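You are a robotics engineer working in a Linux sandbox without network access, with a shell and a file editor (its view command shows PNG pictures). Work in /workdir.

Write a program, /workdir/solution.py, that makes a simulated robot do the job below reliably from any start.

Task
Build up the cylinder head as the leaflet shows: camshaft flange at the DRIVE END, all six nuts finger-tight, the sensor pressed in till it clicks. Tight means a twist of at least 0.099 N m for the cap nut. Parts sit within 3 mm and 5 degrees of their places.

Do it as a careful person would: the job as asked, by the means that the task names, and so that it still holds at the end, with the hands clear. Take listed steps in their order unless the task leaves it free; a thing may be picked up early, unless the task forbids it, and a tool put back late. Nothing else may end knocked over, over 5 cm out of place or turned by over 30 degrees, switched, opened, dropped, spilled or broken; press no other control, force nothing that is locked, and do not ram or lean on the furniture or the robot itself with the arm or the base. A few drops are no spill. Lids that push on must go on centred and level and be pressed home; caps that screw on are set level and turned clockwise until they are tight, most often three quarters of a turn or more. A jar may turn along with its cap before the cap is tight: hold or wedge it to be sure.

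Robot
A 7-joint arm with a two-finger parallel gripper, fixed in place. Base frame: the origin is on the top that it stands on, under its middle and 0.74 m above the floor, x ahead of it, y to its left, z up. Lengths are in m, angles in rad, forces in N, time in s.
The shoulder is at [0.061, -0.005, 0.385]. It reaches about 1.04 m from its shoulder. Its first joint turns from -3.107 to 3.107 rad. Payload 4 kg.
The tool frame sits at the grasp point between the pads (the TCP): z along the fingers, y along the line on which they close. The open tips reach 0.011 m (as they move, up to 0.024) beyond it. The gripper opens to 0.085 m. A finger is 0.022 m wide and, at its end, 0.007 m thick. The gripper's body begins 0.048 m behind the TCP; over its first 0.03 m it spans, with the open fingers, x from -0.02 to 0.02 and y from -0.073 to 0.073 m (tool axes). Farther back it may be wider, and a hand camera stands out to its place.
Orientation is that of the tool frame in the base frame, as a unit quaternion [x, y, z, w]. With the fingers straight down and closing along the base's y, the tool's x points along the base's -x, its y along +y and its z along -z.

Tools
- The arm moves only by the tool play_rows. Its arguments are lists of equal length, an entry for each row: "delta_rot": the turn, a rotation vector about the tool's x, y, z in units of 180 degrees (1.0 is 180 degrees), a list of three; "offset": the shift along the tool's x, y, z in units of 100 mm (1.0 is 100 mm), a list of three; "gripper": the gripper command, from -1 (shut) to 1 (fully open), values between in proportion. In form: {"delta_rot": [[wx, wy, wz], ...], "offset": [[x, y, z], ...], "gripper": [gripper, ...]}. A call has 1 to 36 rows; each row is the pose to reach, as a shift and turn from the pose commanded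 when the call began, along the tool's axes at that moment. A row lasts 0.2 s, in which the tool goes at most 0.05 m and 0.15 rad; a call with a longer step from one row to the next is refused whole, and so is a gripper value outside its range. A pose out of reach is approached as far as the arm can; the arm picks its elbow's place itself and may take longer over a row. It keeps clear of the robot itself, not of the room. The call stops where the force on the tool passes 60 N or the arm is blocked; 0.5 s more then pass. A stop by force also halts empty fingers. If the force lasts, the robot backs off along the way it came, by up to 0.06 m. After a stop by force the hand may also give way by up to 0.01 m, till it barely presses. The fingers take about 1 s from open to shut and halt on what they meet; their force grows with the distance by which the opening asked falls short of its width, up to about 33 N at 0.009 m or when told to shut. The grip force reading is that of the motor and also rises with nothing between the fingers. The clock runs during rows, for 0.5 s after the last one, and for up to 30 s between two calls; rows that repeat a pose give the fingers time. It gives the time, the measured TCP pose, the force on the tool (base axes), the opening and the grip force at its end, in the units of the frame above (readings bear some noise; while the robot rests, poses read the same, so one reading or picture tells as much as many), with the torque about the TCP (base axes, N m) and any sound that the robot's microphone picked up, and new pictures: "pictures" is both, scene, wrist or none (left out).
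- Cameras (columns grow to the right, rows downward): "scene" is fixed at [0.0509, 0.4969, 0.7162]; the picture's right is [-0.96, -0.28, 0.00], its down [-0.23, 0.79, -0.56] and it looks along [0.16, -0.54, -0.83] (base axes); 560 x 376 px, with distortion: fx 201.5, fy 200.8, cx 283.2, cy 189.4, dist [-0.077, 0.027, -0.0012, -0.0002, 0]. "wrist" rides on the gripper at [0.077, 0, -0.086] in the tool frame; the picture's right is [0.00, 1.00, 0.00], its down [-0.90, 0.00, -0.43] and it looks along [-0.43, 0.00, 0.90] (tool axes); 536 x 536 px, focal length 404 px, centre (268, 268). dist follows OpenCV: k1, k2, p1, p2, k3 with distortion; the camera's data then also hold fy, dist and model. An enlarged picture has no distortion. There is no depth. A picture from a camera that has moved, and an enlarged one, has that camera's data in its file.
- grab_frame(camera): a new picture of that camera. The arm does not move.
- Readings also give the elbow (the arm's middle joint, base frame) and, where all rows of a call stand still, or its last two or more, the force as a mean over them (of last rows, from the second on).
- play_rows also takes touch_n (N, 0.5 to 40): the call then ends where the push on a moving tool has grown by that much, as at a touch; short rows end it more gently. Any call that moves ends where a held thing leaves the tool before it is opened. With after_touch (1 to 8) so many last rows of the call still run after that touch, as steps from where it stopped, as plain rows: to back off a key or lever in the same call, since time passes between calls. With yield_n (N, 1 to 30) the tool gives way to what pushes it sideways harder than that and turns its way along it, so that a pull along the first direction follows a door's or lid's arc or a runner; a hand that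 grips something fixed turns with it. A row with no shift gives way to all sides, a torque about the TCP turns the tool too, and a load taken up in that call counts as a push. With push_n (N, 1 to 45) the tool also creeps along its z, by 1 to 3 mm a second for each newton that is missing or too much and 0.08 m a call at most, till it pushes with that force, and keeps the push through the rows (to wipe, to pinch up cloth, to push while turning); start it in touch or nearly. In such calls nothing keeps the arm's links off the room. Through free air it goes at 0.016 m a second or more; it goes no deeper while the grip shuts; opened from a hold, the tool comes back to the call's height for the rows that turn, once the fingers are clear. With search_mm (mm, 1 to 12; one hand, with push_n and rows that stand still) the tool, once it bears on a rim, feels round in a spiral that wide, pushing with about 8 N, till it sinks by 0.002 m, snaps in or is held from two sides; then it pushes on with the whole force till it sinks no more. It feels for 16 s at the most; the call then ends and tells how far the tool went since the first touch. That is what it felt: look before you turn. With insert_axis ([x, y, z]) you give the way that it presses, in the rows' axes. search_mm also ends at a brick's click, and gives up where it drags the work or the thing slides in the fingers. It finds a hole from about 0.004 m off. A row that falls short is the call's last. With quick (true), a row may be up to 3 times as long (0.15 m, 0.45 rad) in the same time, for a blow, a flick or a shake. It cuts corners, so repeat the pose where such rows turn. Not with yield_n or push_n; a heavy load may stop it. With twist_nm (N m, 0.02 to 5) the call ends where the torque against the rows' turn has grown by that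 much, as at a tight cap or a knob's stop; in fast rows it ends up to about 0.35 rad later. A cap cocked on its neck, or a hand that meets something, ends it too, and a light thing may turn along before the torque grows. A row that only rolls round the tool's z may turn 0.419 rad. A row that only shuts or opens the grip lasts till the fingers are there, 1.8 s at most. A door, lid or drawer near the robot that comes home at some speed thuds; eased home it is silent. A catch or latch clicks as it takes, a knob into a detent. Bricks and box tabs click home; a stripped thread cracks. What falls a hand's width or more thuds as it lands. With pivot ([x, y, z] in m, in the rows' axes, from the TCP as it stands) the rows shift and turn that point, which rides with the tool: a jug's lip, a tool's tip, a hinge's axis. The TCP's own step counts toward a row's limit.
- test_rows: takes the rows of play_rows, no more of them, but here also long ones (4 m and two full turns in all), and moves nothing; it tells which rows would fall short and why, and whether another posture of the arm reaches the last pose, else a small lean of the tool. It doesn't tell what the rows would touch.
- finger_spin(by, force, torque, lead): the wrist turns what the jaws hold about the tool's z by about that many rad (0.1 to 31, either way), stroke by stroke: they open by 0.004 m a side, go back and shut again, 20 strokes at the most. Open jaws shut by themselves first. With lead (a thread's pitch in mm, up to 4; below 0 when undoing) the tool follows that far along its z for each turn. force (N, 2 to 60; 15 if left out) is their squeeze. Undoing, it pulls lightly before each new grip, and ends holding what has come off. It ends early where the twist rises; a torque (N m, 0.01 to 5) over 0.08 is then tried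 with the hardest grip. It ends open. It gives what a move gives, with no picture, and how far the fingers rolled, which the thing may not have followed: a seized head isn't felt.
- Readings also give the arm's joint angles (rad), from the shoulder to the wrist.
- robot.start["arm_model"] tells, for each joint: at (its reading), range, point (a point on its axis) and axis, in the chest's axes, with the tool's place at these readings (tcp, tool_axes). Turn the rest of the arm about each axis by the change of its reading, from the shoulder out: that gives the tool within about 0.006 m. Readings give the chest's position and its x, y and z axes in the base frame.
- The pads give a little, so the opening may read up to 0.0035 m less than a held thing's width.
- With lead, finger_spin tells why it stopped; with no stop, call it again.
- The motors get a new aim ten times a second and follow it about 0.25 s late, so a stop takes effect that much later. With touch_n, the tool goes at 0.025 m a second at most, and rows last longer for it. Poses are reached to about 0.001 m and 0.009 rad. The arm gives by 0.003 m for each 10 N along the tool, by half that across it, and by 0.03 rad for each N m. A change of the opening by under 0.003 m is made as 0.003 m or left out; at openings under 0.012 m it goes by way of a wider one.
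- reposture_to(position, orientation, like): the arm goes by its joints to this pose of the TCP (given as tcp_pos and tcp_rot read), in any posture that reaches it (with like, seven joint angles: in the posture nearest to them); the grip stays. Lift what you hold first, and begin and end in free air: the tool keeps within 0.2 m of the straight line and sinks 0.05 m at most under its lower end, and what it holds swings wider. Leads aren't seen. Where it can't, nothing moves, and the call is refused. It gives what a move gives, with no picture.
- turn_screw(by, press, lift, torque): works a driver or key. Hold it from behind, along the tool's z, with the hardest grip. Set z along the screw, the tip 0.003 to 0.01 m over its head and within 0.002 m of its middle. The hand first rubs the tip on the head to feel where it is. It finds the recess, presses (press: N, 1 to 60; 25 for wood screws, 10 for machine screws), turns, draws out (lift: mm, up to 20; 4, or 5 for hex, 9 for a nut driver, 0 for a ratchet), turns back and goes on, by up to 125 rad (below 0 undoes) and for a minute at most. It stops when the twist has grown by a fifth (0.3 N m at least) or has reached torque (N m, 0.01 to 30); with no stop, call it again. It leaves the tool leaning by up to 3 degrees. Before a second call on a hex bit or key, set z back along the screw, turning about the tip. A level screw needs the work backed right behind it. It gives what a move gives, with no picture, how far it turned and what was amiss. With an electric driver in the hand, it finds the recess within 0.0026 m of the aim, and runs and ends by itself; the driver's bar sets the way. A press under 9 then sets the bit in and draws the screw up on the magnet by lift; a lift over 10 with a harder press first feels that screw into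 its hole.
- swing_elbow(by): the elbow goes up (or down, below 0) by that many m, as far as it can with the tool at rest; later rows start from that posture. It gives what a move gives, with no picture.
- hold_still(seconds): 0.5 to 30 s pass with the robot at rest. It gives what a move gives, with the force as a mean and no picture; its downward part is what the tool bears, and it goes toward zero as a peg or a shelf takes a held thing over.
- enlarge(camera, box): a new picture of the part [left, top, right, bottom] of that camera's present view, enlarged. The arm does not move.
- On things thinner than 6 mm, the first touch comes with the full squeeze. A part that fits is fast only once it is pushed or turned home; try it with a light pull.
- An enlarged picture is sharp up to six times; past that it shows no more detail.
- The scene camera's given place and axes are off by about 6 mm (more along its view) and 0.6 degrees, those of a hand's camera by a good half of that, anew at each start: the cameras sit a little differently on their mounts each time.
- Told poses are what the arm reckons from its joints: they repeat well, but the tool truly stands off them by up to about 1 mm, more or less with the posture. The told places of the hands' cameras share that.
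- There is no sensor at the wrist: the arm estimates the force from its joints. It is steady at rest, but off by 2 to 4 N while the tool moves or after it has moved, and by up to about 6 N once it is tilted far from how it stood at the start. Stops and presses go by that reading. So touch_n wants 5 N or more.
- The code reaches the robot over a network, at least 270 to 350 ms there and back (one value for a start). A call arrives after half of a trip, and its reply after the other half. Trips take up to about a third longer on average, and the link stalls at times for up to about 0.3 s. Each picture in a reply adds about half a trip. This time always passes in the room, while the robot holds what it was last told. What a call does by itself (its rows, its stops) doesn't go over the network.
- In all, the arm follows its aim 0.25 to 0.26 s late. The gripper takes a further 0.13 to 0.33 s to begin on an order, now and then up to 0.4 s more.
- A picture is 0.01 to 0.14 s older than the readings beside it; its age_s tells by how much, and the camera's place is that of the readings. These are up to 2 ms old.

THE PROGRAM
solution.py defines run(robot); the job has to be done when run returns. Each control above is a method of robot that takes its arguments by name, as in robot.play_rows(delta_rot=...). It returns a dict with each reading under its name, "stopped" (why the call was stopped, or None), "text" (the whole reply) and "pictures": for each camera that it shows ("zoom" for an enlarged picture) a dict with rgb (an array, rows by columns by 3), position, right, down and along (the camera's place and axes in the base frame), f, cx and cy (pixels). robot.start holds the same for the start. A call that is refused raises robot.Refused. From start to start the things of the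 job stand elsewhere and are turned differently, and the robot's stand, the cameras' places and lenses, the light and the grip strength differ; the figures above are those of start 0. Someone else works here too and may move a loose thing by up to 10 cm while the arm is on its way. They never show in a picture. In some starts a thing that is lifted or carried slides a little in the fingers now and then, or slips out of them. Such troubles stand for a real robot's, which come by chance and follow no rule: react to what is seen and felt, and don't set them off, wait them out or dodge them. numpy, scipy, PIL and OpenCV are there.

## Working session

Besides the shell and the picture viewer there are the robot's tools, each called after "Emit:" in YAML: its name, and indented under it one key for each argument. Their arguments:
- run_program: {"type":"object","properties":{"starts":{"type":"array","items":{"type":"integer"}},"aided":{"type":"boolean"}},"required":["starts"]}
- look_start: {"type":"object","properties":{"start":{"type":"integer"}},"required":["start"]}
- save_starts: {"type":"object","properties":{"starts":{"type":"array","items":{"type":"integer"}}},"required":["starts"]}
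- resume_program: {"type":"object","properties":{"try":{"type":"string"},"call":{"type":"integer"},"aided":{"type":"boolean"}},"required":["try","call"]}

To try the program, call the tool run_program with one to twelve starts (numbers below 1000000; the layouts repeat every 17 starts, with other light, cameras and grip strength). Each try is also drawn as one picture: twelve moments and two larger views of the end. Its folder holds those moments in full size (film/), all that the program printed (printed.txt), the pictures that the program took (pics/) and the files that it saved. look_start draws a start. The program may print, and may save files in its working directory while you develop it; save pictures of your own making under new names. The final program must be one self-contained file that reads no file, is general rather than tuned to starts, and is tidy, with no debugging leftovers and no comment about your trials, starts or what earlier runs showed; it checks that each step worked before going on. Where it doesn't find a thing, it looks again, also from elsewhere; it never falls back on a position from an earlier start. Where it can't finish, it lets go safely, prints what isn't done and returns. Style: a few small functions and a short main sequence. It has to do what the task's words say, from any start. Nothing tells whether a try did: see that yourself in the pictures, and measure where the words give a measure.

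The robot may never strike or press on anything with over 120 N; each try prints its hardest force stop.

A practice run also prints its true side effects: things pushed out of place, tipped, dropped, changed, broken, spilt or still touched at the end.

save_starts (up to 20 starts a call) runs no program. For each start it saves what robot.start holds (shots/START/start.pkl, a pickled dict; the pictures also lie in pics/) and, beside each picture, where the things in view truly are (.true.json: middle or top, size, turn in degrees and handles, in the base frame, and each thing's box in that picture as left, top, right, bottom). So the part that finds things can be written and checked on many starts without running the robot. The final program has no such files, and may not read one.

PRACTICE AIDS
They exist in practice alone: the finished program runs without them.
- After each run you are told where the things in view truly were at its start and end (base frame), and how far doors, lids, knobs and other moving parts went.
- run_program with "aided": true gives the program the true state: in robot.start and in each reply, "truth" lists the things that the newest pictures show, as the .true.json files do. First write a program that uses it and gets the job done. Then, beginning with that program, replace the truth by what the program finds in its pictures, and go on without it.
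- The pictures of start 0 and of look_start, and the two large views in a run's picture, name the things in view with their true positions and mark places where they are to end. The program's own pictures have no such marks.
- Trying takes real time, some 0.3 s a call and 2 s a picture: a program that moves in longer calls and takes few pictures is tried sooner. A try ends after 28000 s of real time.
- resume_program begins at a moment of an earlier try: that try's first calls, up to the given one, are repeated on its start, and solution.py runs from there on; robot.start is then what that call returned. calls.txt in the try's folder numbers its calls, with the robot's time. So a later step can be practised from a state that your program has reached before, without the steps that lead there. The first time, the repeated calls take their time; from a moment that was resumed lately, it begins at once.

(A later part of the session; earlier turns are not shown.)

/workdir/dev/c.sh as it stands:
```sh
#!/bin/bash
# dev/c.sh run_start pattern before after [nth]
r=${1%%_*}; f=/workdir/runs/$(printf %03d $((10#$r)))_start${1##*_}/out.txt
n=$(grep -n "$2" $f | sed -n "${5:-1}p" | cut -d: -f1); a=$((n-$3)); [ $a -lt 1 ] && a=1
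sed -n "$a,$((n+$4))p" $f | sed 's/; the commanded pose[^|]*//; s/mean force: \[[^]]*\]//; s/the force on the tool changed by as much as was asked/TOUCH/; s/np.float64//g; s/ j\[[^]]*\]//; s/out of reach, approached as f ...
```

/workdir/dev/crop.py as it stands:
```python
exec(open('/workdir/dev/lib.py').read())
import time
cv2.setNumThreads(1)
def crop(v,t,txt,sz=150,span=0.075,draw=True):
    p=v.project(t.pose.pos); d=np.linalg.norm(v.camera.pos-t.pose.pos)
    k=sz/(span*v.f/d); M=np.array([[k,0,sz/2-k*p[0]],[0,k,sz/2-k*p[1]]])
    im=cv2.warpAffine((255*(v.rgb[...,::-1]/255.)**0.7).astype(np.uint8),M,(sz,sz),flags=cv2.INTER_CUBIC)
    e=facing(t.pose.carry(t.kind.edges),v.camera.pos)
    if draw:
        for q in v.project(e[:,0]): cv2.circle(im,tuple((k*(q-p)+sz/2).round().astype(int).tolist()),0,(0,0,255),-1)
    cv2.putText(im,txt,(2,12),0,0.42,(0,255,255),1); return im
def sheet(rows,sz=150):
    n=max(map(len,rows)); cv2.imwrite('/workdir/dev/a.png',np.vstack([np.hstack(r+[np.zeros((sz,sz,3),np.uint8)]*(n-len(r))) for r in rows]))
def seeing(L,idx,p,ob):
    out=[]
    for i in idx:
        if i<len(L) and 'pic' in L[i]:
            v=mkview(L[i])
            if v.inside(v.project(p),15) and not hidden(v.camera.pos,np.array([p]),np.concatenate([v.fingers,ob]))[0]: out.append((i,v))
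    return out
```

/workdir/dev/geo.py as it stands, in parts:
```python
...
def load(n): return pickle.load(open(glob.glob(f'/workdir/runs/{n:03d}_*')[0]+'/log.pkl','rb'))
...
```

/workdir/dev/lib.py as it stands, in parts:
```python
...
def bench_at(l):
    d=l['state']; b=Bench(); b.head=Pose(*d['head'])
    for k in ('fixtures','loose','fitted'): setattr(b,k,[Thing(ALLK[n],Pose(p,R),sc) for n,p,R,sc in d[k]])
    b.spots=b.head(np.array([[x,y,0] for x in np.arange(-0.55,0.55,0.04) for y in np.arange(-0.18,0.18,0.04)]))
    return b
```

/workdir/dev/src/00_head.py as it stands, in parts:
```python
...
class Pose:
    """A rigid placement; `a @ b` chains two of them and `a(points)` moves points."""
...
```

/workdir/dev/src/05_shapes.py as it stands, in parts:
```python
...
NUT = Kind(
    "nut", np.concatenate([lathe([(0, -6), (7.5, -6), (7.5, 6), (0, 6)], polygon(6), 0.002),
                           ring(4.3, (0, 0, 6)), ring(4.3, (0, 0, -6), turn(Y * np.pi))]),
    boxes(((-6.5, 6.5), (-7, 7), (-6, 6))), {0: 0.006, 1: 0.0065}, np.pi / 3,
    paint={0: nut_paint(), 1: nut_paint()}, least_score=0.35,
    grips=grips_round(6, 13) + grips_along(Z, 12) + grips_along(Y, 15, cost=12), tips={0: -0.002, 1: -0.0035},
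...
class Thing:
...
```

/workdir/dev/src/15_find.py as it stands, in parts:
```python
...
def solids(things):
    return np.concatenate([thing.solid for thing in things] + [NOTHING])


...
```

View /workdir/dev/a.png

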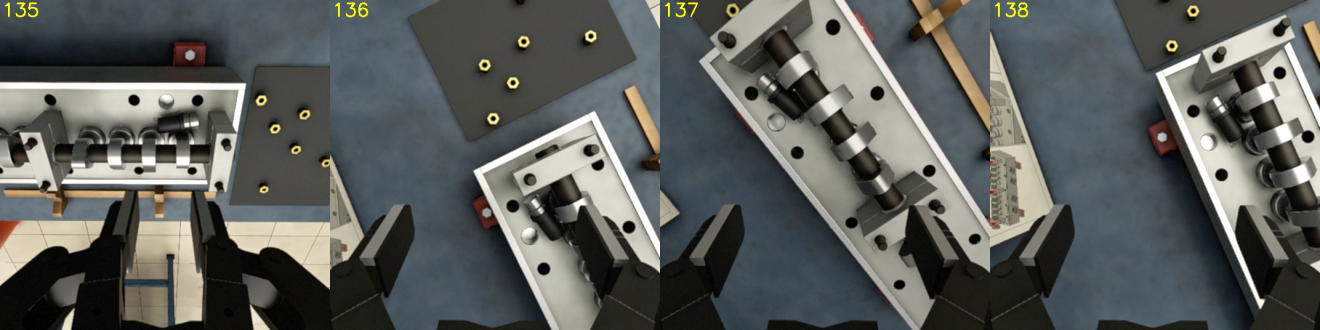

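```bash
cd /workdir; export OMP_NUM_THREADS=1 OPENBLAS_NUM_THREADS=1; cat > dev/t.py <<'E'
exec(open('dev/crop.py').read())
rows=[]
for s,p,idx in ((11,(-134,-128,13),range(25,77)),(11,(-59,-133,13),range(25,77)),(4,(40,-65,111),range(73,119)),(5,(200,-131,10),range(99,117)),(7,(2,-125,36),range(145,161)),(1,(-88,-90,40),range(113,156)),(12,(43,-7,118),range(122,172))):
    L=load(34,s); b=bench_at(L[idx[5]]); P=b.head(np.array(p)/1000)
    S=seeing(L,idx,P,solids(b.fixtures[:1]))
    print(s,p,[i for i,v in S])
    t=Thing(NUT,Pose(P)); pick=S[1:4]+S[-3:]
    rows.append([crop(v,t,f'{s}:{i}',150,0.13,False) for i,v in pick])
sheet(rows,150)
E
python3 dev/t.py;  W=130 dev/c.sh 34_11 'tappet is not where' 32 3 | grep -v -E "travel|pic"
```

```text
11 (-134, -128, 13) [26, 27, 28, 29, 30, 31, 32, 34, 36, 38, 39, 41, 42, 47, 60, 62, 72, 73, 74, 75]
11 (-59, -133, 13) [26, 27, 28, 32, 35, 36, 38, 39, 40, 41, 42, 46, 47, 58, 60, 62, 63, 70, 71, 72, 73, 74, 75, 76]
4 (40, -65, 111) [74, 75, 76, 83, 85, 88, 93, 97, 98, 99, 100, 105, 107, 108, 109, 110, 111, 113, 114, 115, 116, 117]
5 (200, -131, 10) [103, 104, 107, 108, 110, 112, 113, 114, 115]
7 (2, -125, 36) [148, 149, 157, 158, 159]
1 (-88, -90, 40) [116, 117, 121, 122, 123, 124, 125, 126, 128, 131, 135, 136, 139, 143, 144, 149, 150, 152, 153, 154]
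12 (43, -7, 118) [122, 123, 126, 128, 129, 130, 132, 141, 142, 144, 146, 147, 148, 149, 150, 151, 152, 153, 155, 164, 165, 166, 169, 170]
 locate tappet q0 [-494,-124,15] ax[0,0,100] s0.64 d[1,0,2,0,0,-32]
 locate tappet q2 [-494,-124,15] ax[0,0,-100] s0.56 d[1,-1,2,0,0,-15]
 find tappet:  q0 [-494,-124,15] ax[0,0,100] s0.64
  [86] g<move  n1 t214 H[-494.2,-123.0,81.7] L0 F[0,-1,0] w47.3 e-1 
  [87] g<feel touch_n=8 n4 t217 H[-494.2,-123.3,41.7] L0 F[0,-1,1] w47.3 e-1 
  [88] g<grip  n1 t218 H[-494.2,-123.3,42.2] L0 F[0,-1,1] w30.7 e-1 
  [89] g<feel touch_n=25 n1 t220 H[-493.9,-124.0,49.6] L0 F[-1,0,0] w30.7 e-1 
DROP tappet row 12/16 [-112,-36,159]
the tappet slipped out of the fingers; trying again
  [92] g<fit_part  n2 t227 H[-111.9,-36.1,214.3] L0 F[-2,-1,1] w0.0 e-5 
 find tappet:  q1 [-234,-180,17] ax[30,95,0] s0.41
 find tappet:  q0 [34,-3,106] ax[0,0,100] s0.41
 locate tappet q0 [-109,-40,131] ax[0,0,100] s0.11 d[5,0,0,0,0,-5]
 strays [('[-134,-128,13]', 0), ('[-59,-133,13]', 0)]
 locate tappet q1 [-234,-167,17] ax[82,57,0] s0.34 d[-9,9,0,0,0,-654]
 find tappet: 
the tappet is not where it was; trying again
  [107] g<fit_part  n2 t264 H[-193.8,-244.3,227.2] L11 F[0,-1,1] w85.3 e3 
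```

View /workdir/dev/a.png

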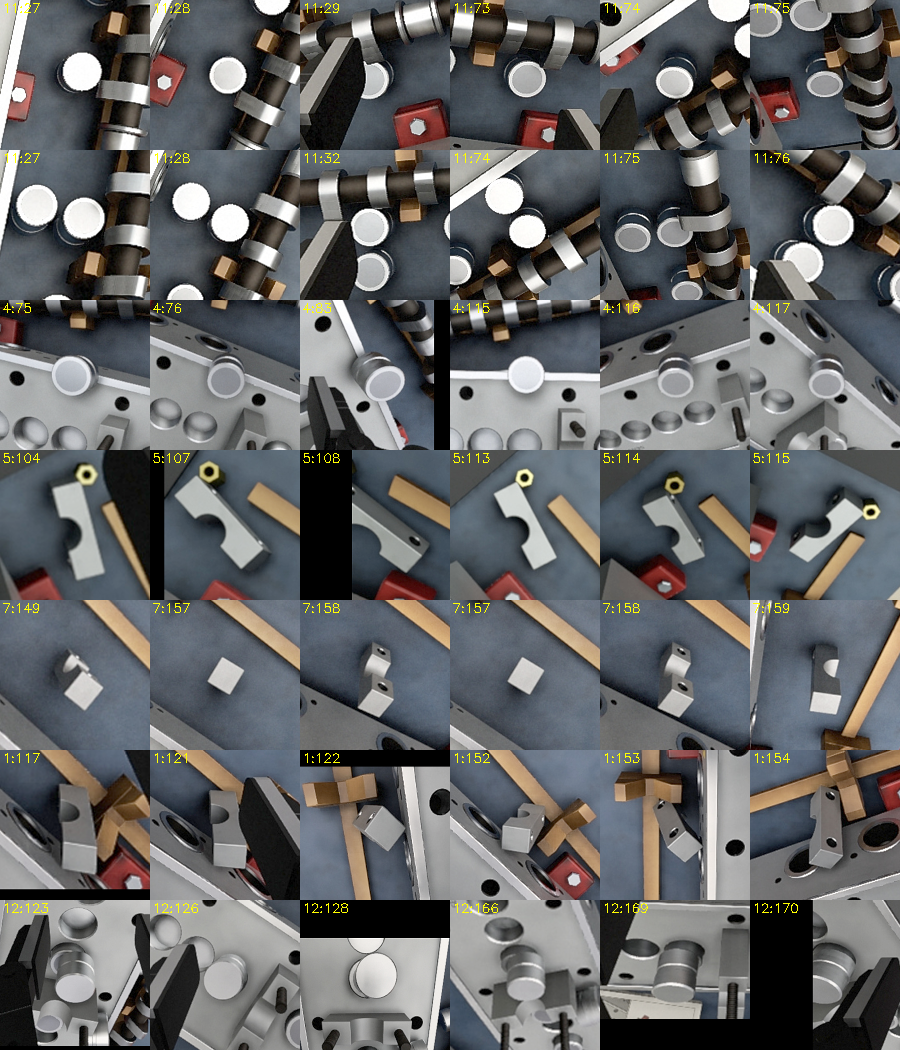

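```bash
cd /workdir; for s in 1 4 5 6 7 11 12 16; do grep -E "^DROP|^ strays" runs/034_start$s/out.txt | awk -v s=$s '/^DROP/{d=$0; n=0; next} n==0{n=1; if($0!=p && $0!=" strays []") print s, d, $0; p=$0}' | sed 's/row [0-9/]* //; s/DROP //; s/strays//' | cut -c1-140; done; echo; W=130 dev/c.sh 34_5 'bearing cap is not where' 28 0 | grep -v -E "travel|pic"; echo;  W=130 dev/c.sh 34_5 'met something above the sensor' 62 0 | grep -v -E "travel|pic"
```

```text
1 tappet [9,68,220]   [('[277,146,13]', 180)]
1 bearing cap [0,-89,209]   [('[-88,-90,40]', 78)]
4 tappet [39,-24,180]   [('[40,-65,111]', 0)]
4 bearing cap [-187,2,212]   [('[-247,-224,10]', 90)]
4 bearing cap [-280,-206,90]   [('[-287,-614,-730]', 90)]
5 bearing cap [171,-115,130]   [('[200,-131,10]', 90)]
6 tappet [-112,1,159]   [('[-72,-24,110]', 91)]
7 bearing cap [-40,-118,150]   [('[2,-125,36]', 90)]
11 tappet [-146,-107,161]   [('[-134,-128,13]', 0)]
11 tappet [-112,-36,159]   [('[-134,-128,13]', 0), ('[-59,-133,13]', 0)]
12 tappet [-139,-11,195]   [('[-30,-41,111]', 90)]
12 tappet [76,-91,159]   [('[-28,-46,110]', 90), ('[1143,-1173,-724]', 90)]
12 tappet [112,0,160]   [('[43,-7,118]', 180), ('[-31,-46,110]', 90), ('[1143,-1173,-724]', 90)]
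16 tappet [-76,-1,160]   [('[24,-91,13]', 180)]
16 tappet [-268,27,160]   [('[27,581,15]', 90)]

DROP bearing cap row 14/30 [171,-115,130]
the bearing cap slipped out of the fingers; trying again
  [291] g<fit_part  n2 t624 H[170.6,-114.3,185.6] L0 F[0,-1,0] w0.0 e-6 
 find bearing cap: 
 find bearing cap: 
 find bearing cap: 
 find bearing cap: 
 find bearing cap: 
 find bearing cap:  q0 [-19,-58,125] ax[64,-16,75] s0.57
 locate bearing cap q0 [168,-116,117] ax[0,0,100] s0.11 d[1,-4,1,0,0,-19]
 strays [('[200,-131,10]', 90)]
 plan bearing cap q0 [-19,-58,125] ax[64,-16,75] s0.57 c15 w20 True True
 locate bearing cap q0 [-21,-58,127] ax[64,-15,76] s0.16 d[0,-2,2,6,-22,0]
 find bearing cap:  q0 [-71,-53,122] ax[0,0,100] s0.56
 plan bearing cap q0 [-71,-53,122] ax[0,0,100] s0.57 c3 w72 True True
 locate bearing cap q0 [-70,-56,121] ax[0,0,100] s0.12 d[3,1,-2,0,0,3]
 find bearing cap: 
the bearing cap is not where it was; trying again

the sensor is not where it was; trying again
  [392] g<fit_part  n2 t906 H[-133.9,-188.0,218.9] L11 F[-2,0,0] w85.3 e4 
 find sensor:  q1 [-169,-201,11] ax[99,10,-8] s0.80
 find sensor: 
 strays []
 locate sensor q1 [-169,-201,11] ax[99,10,-8] s0.79 d[0,0,0,0,0,4]
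 find sensor:  q1 [-169,-201,11] ax[99,10,-8] s0.79
 plan sensor q1 [-169,-201,11] ax[99,10,-8] s0.80 c24 w19 True False
 locate sensor q1 [-169,-201,11] ax[99,10,-8] s0.83 d[0,0,0,0,0,0]
 find sensor:  q1 [-169,-201,11] ax[99,10,-8] s0.83
  [410] g<move  n1 t962 H[-147.2,-198.6,68.4] L45 F[0,-1,-1] w35.6 e7 
  [411] g<feel touch_n=8 n4 t965 H[-147.0,-198.9,29.8] L45 F[-1,0,2] w35.6 e7 
  [412] g<grip  n1 t966 H[-147.2,-198.9,28.5] L45 F[0,-1,-1] w18.7 e7 
  [413] g<feel touch_n=25 n1 t968 H[-147.0,-199.0,37.3] L45 F[2,0,-2] w18.7 e7 
DROP sensor row 6/19 [-255,-156,90]
the sensor slipped out of the fingers; trying again
  [416] g<fit_part  n2 t973 H[-255.8,-155.6,144.9] L33 F[1,0,-1] w0.0 e-2 
 find sensor:  q1 [-207,-97,10] ax[98,-19,-8] s0.66
 find sensor: 
 strays []
 locate sensor q1 [-207,-97,11] ax[98,-18,-8] s0.74 d[0,0,0,0,0,12]
 find sensor:  q1 [-207,-97,11] ax[98,-19,-8] s0.73
 plan sensor q1 [-207,-97,11] ax[98,-18,-8] s0.66 c24 w46 True False
 locate sensor q1 [-207,-97,11] ax[98,-18,-8] s0.76 d[0,0,0,0,0,0]
 find sensor:  q1 [-207,-97,11] ax[98,-18,-8] s0.76
  [433] g<move  n1 t1025 H[-207.1,-104.5,66.1] L16 F[-2,0,0] w62.4 e2 
  [434] g<feel touch_n=8 n4 t1028 H[-207.1,-105.0,36.4] L16 F[0,0,0] w62.4 e2 stopped in row 4: TOUCH
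the fingers met something above the sensor; trying again
```

```bash
cd /workdir; W=120 dev/c.sh 34_6 'camshaft did not come' 18 0 | grep -v -E "travel|locate"; W=120 dev/c.sh 34_6 'camshaft did not come' 14 0 2 | grep -v -E "travel|locate"; echo; W=120 dev/c.sh 34_8 'met something above the tappet' 9 0 | grep -v -E "travel|locate";  W=120 dev/c.sh 34_8 'met something above the tappet' 9 0 3 | grep -v -E "travel|locate"; echo; W=120 dev/c.sh 34_12 'reposture_to was refused' 12 0 | grep -v -E "locate"
```

```text
  [854] g<move  n1 t2486 H[-12.9,-141.2,87.4] L15 F[0,1,0] w36.4 e-4 
  [855] g<feel touch_n=8 n5 t2488 H[-13.1,-140.7,47.6] L15 F[-1,1,1] w36.4 e-4 
  [856] g<grip  n1 t2490 H[-13.2,-140.8,47.5] L15 F[-1,0,1] w25.6 e-4 
  [857] g<grip  n1 t2491 H[-13.2,-140.8,47.5] L15 F[-2,0,1] w29.3 e-4 
  [858] g<move  n1 t2492 H[-18.3,-141.1,47.2] L15 F[1,4,-2] w29.3 e-4 
  [859] g<grip  n1 t2494 H[-18.3,-140.9,47.5] L15 F[0,3,0] w25.6 e-4 
  [860] g<grip  n1 t2495 H[-18.5,-140.6,47.5] L15 F[0,4,-1] w29.3 e-4 
  [861] g<move  n1 t2496 H[-18.5,-140.8,47.6] L15 F[0,8,-1] w29.3 e-4 
  [862] g<grip  n1 t2498 H[-19.5,-140.7,48.1] L15 F[1,7,0] w25.6 e-4 
  [863] g<grip  n1 t2500 H[-19.5,-140.7,48.0] L15 F[0,2,-1] w29.3 e-4 
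  [864] g<move  n1 t2501 H[-22.4,-140.5,48.3] L15 F[0,8,0] w29.3 e-4 
  [865] g<grip  n1 t2502 H[-22.6,-140.7,48.3] L15 F[-1,7,0] w25.6 e-4 
  [866] g<grip  n1 t2504 H[-22.6,-140.7,48.2] L15 F[-1,2,0] w29.3 e-4 
  [867] g<move  n1 t2506 H[-25.3,-140.5,48.5] L15 F[0,8,2] w29.3 e-4 
  [868] g<grip  n1 t2507 H[-25.3,-140.6,48.6] L15 F[-1,6,1] w25.6 e-4 
  [869] g<grip  n1 t2509 H[-25.4,-140.6,48.6] L15 F[0,0,0] w60.1 e-4 
  [870] g<move  n2 t2510 H[-29.0,-140.5,102.9] L15 F[0,1,0] w60.1 e-4 
the camshaft did not come up with the fingers; trying again
  [887] g<grip  n1 t2555 H[-20.3,-140.7,48.1] L15 F[0,1,0] w29.3 e-4 
  [888] g<move  n1 t2556 H[-25.1,-140.7,47.6] L15 F[0,5,0] w29.3 e-5 
  [889] g<grip  n1 t2558 H[-25.3,-140.5,48.0] L15 F[-1,5,0] w25.6 e-5 
  [890] g<grip  n1 t2559 H[-25.2,-140.3,48.1] L15 F[-2,4,0] w28.9 e-5 
  [891] g<move  n1 t2560 H[-25.4,-140.3,48.1] L15 F[-2,9,1] w28.9 e-5 
  [892] g<grip  n1 t2562 H[-26.5,-140.6,48.1] L15 F[-1,8,2] w25.6 e-5 
  [893] g<grip  n1 t2564 H[-26.6,-140.7,48.1] L15 F[-1,1,1] w29.3 e-5 
  [894] g<move  n1 t2565 H[-28.0,-140.4,48.6] L15 F[0,8,1] w29.3 e-5 
  [895] g<grip  n1 t2567 H[-28.3,-140.4,48.7] L15 F[1,8,0] w25.6 e-5 
  [896] g<grip  n1 t2569 H[-28.3,-140.3,48.7] L15 F[0,1,0] w29.3 e-5 
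  [897] g<move  n1 t2570 H[-33.8,-141.1,48.4] L15 F[0,7,0] w29.3 e-5 
  [898] g<grip  n1 t2572 H[-33.8,-140.8,48.3] L15 F[-1,6,2] w25.6 e-5 
  [899] g<grip  n1 t2573 H[-36.3,-140.6,47.7] L15 F[0,1,-1] w60.1 e-5 
  [900] g<move  n2 t2575 H[-36.2,-140.9,102.8] L15 F[0,0,-1] w60.1 e-5 
the camshaft did not come up with the fingers; trying again

 find tappet:  q0 [-527,-188,15] ax[0,0,100] s0.61
 plan tappet q0 [-527,-188,15] ax[0,0,100] s0.55 c1 w31 True True
  [106] pic 33 approach
 find tappet:  q0 [-527,-188,15] ax[0,0,100] s0.65
  [107] g<move  n1 t248 H[-527.5,-187.7,83.1] L0 F[-2,0,-2] w47.5 e-1 
  [108] g<feel touch_n=8 n5 t250 H[-528.9,-186.9,52.1] L0 F[-3,2,1] w47.5 e-1 stopped in row 5: TOUCH
the fingers met something above the tappet; trying again
 strays [('[-497,-188,16]', 90)]
 plan tappet q0 [-529,-186,14] ax[0,0,100] s0.58 c2 w31 True True
  [128] pic 41 approach
 find tappet:  q0 [-529,-187,15] ax[0,0,100] s0.63
  [129] g<move  n1 t287 H[-529.2,-186.5,82.8] L0 F[-1,-1,-1] w47.2 e-5 
  [130] g<feel touch_n=8 n5 t290 H[-529.5,-187.6,51.8] L0 F[-1,1,1] w47.2 e-4 stopped in row 5: TOUCH
the fingers met something above the tappet; trying again

  [185] g<travel  n15 t446 H[-311.9,-142.6,90.8] L47 F[-1,0,-1] w47.3 e-24 
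  [186] raise_elbow<travel swing_elbow [-1.7,1.0,-0.2,2.3,1.2,-0.7,-0.1] t450 H[-311.9,-143.1,91.0] L47 F[-1,1,-2] w47.3
  [187] pic 58 approach
 find tappet:  q1 [-305,-150,19] ax[-30,96,0] s0.50
  [188] g<move  n1 t455 H[-311.6,-142.7,76.3] L47 F[-1,-1,0] w47.3 e-7 
  [189] g<feel touch_n=8 n5 t457 H[-311.8,-142.4,36.1] L47 F[-1,1,-1] w47.3 e-6 
  [190] g<grip  n1 t459 H[-311.5,-142.3,36.4] L47 F[-1,2,0] w31.2 e-6 
  [191] g<feel touch_n=25 n1 t460 H[-311.2,-142.7,44.3] L47 F[0,-1,-3] w31.2 e-6 
  [192] g<travel  n14 t465 H[-313.9,-166.0,47.9] L45 F[0,-1,2] w31.2 e8 
  [193] g<unwind  n8 t467 H[-314.3,-165.0,232.9] L45 F[0,-2,0] w31.2 e8 OOR: row 5 (row 5: joint 6, 7 at its end (1 is a
  [194] unwind<travel reposture_to [-0.9,0.8,0.5,1.1,1.7,-1.0,-2.0] t471 H[-296.7,-518.2,414.8] L58 F[0,0,-4] w31.2 e6 
reposture_to was refused: it found no way there; nothing moved; putting it down
```

```bash
cd /workdir; grep -c "unwind<" runs/034_*/out.txt | sed 's/runs.034_start//; s/.out.txt//' | paste -s; W=120 dev/c.sh 34_1 'sensor did not come' 12 0 | grep -v -E "travel|locate"; echo;  W=120 dev/c.sh 34_11 'tappet did not come' 10 0 | grep -v -E "travel|locate"; echo;  W=120 dev/c.sh 34_7 'camshaft is not home' 8 0 | grep -v -E "locate"; echo; W=120 dev/c.sh 34_1 'met something above the sensor' 9 12 | grep -v -E "travel|locate|pic"; echo; W=120 dev/c.sh 34_4 'met something above the sensor' 9 12 | grep -v -E "travel|locate|pic"; echo;  W=120 dev/c.sh 34_11 'met something above the bearing' 9 12 | grep -v -E "travel|locate|pic"
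```

```text
1:3	11:3	12:6	13:0	16:0	3:0	4:0	5:0	6:0	7:0	8:0	9:0
  [515] pic 158 approach
 find sensor:  q1 [-251,67,13] ax[84,51,-20] s0.76
  [516] g<move  n1 t1269 H[-258.9,65.9,68.7] L54 F[2,0,-1] w35.6 e-13 
  [517] g<feel touch_n=8 n4 t1272 H[-258.1,66.2,28.8] L54 F[3,1,0] w35.6 e-15 
  [518] g<grip  n1 t1273 H[-258.0,66.3,29.1] L54 F[3,0,0] w22.8 e-15 
  [519] g<grip  n1 t1275 H[-258.0,66.3,29.0] L54 F[3,1,-1] w35.2 e-15 
  [520] g<move  n2 t1276 H[-258.0,66.0,84.5] L54 F[2,1,-1] w35.2 e-18 
the sensor did not come up with the fingers; trying again

  [31] pic 14 approach
 find tappet:  q0 [-371,88,14] ax[0,0,100] s0.62
  [32] g<move  n1 t95 H[-371.2,88.2,82.4] L0 F[-1,0,1] w47.3 e4 
  [33] g<feel touch_n=8 n5 t97 H[-370.8,88.2,41.8] L0 F[0,-1,1] w47.3 e0 
  [34] g<grip  n1 t99 H[-371.0,88.1,42.2] L0 F[0,-1,1] w0.0 e0 
  [35] g<grip  n1 t101 H[-370.9,88.2,42.1] L0 F[0,-1,1] w47.3 e0 
  [36] g<move  n2 t103 H[-371.7,88.4,97.5] L0 F[-2,-1,0] w47.3 e6 
the tappet did not come up with the fingers; trying again

  [433] g<grip  n1 t976 H[-33.2,-180.7,47.9] L0 F[-1,5,0] w21.3 e-1 
  [434] g<feel touch_n=25 n1 t977 H[-34.7,-179.2,50.7] L0 F[0,0,-12] w21.3 e-1 
  [435] g<travel  n16 t982 H[-20.7,-0.5,214.3] L1 F[0,0,0] w51.5 e-1 
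  [436] g<travel  n1 t984 H[-20.8,-0.5,213.8] L1 F[0,0,0] w0.0 e-1 
DROP camshaft row 14/17 [-21,0,214]
  [437] g<grip  n1 t986 H[-20.8,-0.5,213.8] L1 F[0,1,0] w60.5 e-1 
  [438] g<move  n2 t987 H[-21.5,-0.2,269.2] L1 F[1,1,0] w60.5 e-1 
  [439] pic 112 inspect
the camshaft is not home; trying again

 find sensor:  q1 [-422,-112,13] ax[-37,93,-8] s0.76
 plan sensor q1 [-422,-112,14] ax[-37,92,-8] s0.00 c37 w19 True False
 find sensor:  q1 [-422,-112,13] ax[-38,92,-8] s0.78
  [579] g<move  n1 t1428 H[-440.2,-95.6,68.9] L52 F[2,0,1] w27.2 e-7 
  [580] g<feel touch_n=8 n4 t1431 H[-439.4,-95.8,33.8] L53 F[3,1,1] w27.2 e-7 stopped in row 4: TOUCH
the fingers met something above the sensor; trying again
  [581] g<fit_part  n2 t1432 H[-439.1,-96.2,88.9] L52 F[3,0,0] w27.2 e-7 
 find sensor:  q1 [-422,-112,13] ax[-39,92,-8] s0.76
 find sensor: 
 strays []

 find sensor:  q1 [-273,-103,14] ax[-46,89,-8] s0.79
 plan sensor q1 [-273,-103,14] ax[-46,89,-8] s0.80 c35 w19 True False
 find sensor:  q1 [-273,-103,14] ax[-46,88,-8] s0.81
  [606] g<move  n1 t1463 H[-291.2,-89.7,69.2] L52 F[-1,1,-1] w27.2 e-6 
  [607] g<feel touch_n=8 n4 t1466 H[-291.8,-89.7,33.3] L52 F[0,2,2] w27.2 e-6 stopped in row 4: TOUCH
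the fingers met something above the sensor; trying again
  [608] g<fit_part  n2 t1468 H[-290.7,-88.8,88.0] L52 F[0,1,-2] w27.2 e-6 
 find sensor:  q1 [-268,-101,13] ax[-47,88,-8] s0.78
 find sensor: 
 strays []

 find bearing cap:  q1 [-22,-119,10] ax[99,13,0] s0.66
 plan bearing cap q1 [-22,-119,10] ax[99,13,0] s0.60 c5 w22 True False
 find bearing cap:  q1 [-22,-119,10] ax[99,13,0] s0.65
  [542] g<move  n1 t1373 H[-19.4,-138.1,69.5] L0 F[-1,-2,1] w38.0 e-5 
  [543] g<feel touch_n=8 n4 t1375 H[-18.7,-139.1,43.2] L1 F[-1,-1,3] w38.0 e-5 stopped in row 4: TOUCH
the fingers met something above the bearing cap; trying again
  [544] g<fit_part  n2 t1377 H[-18.9,-138.3,98.4] L0 F[0,-1,-1] w38.0 e-6 
 find bearing cap:  q1 [-21,-119,10] ax[99,13,0] s0.60
 find bearing cap: 
 strays []
```

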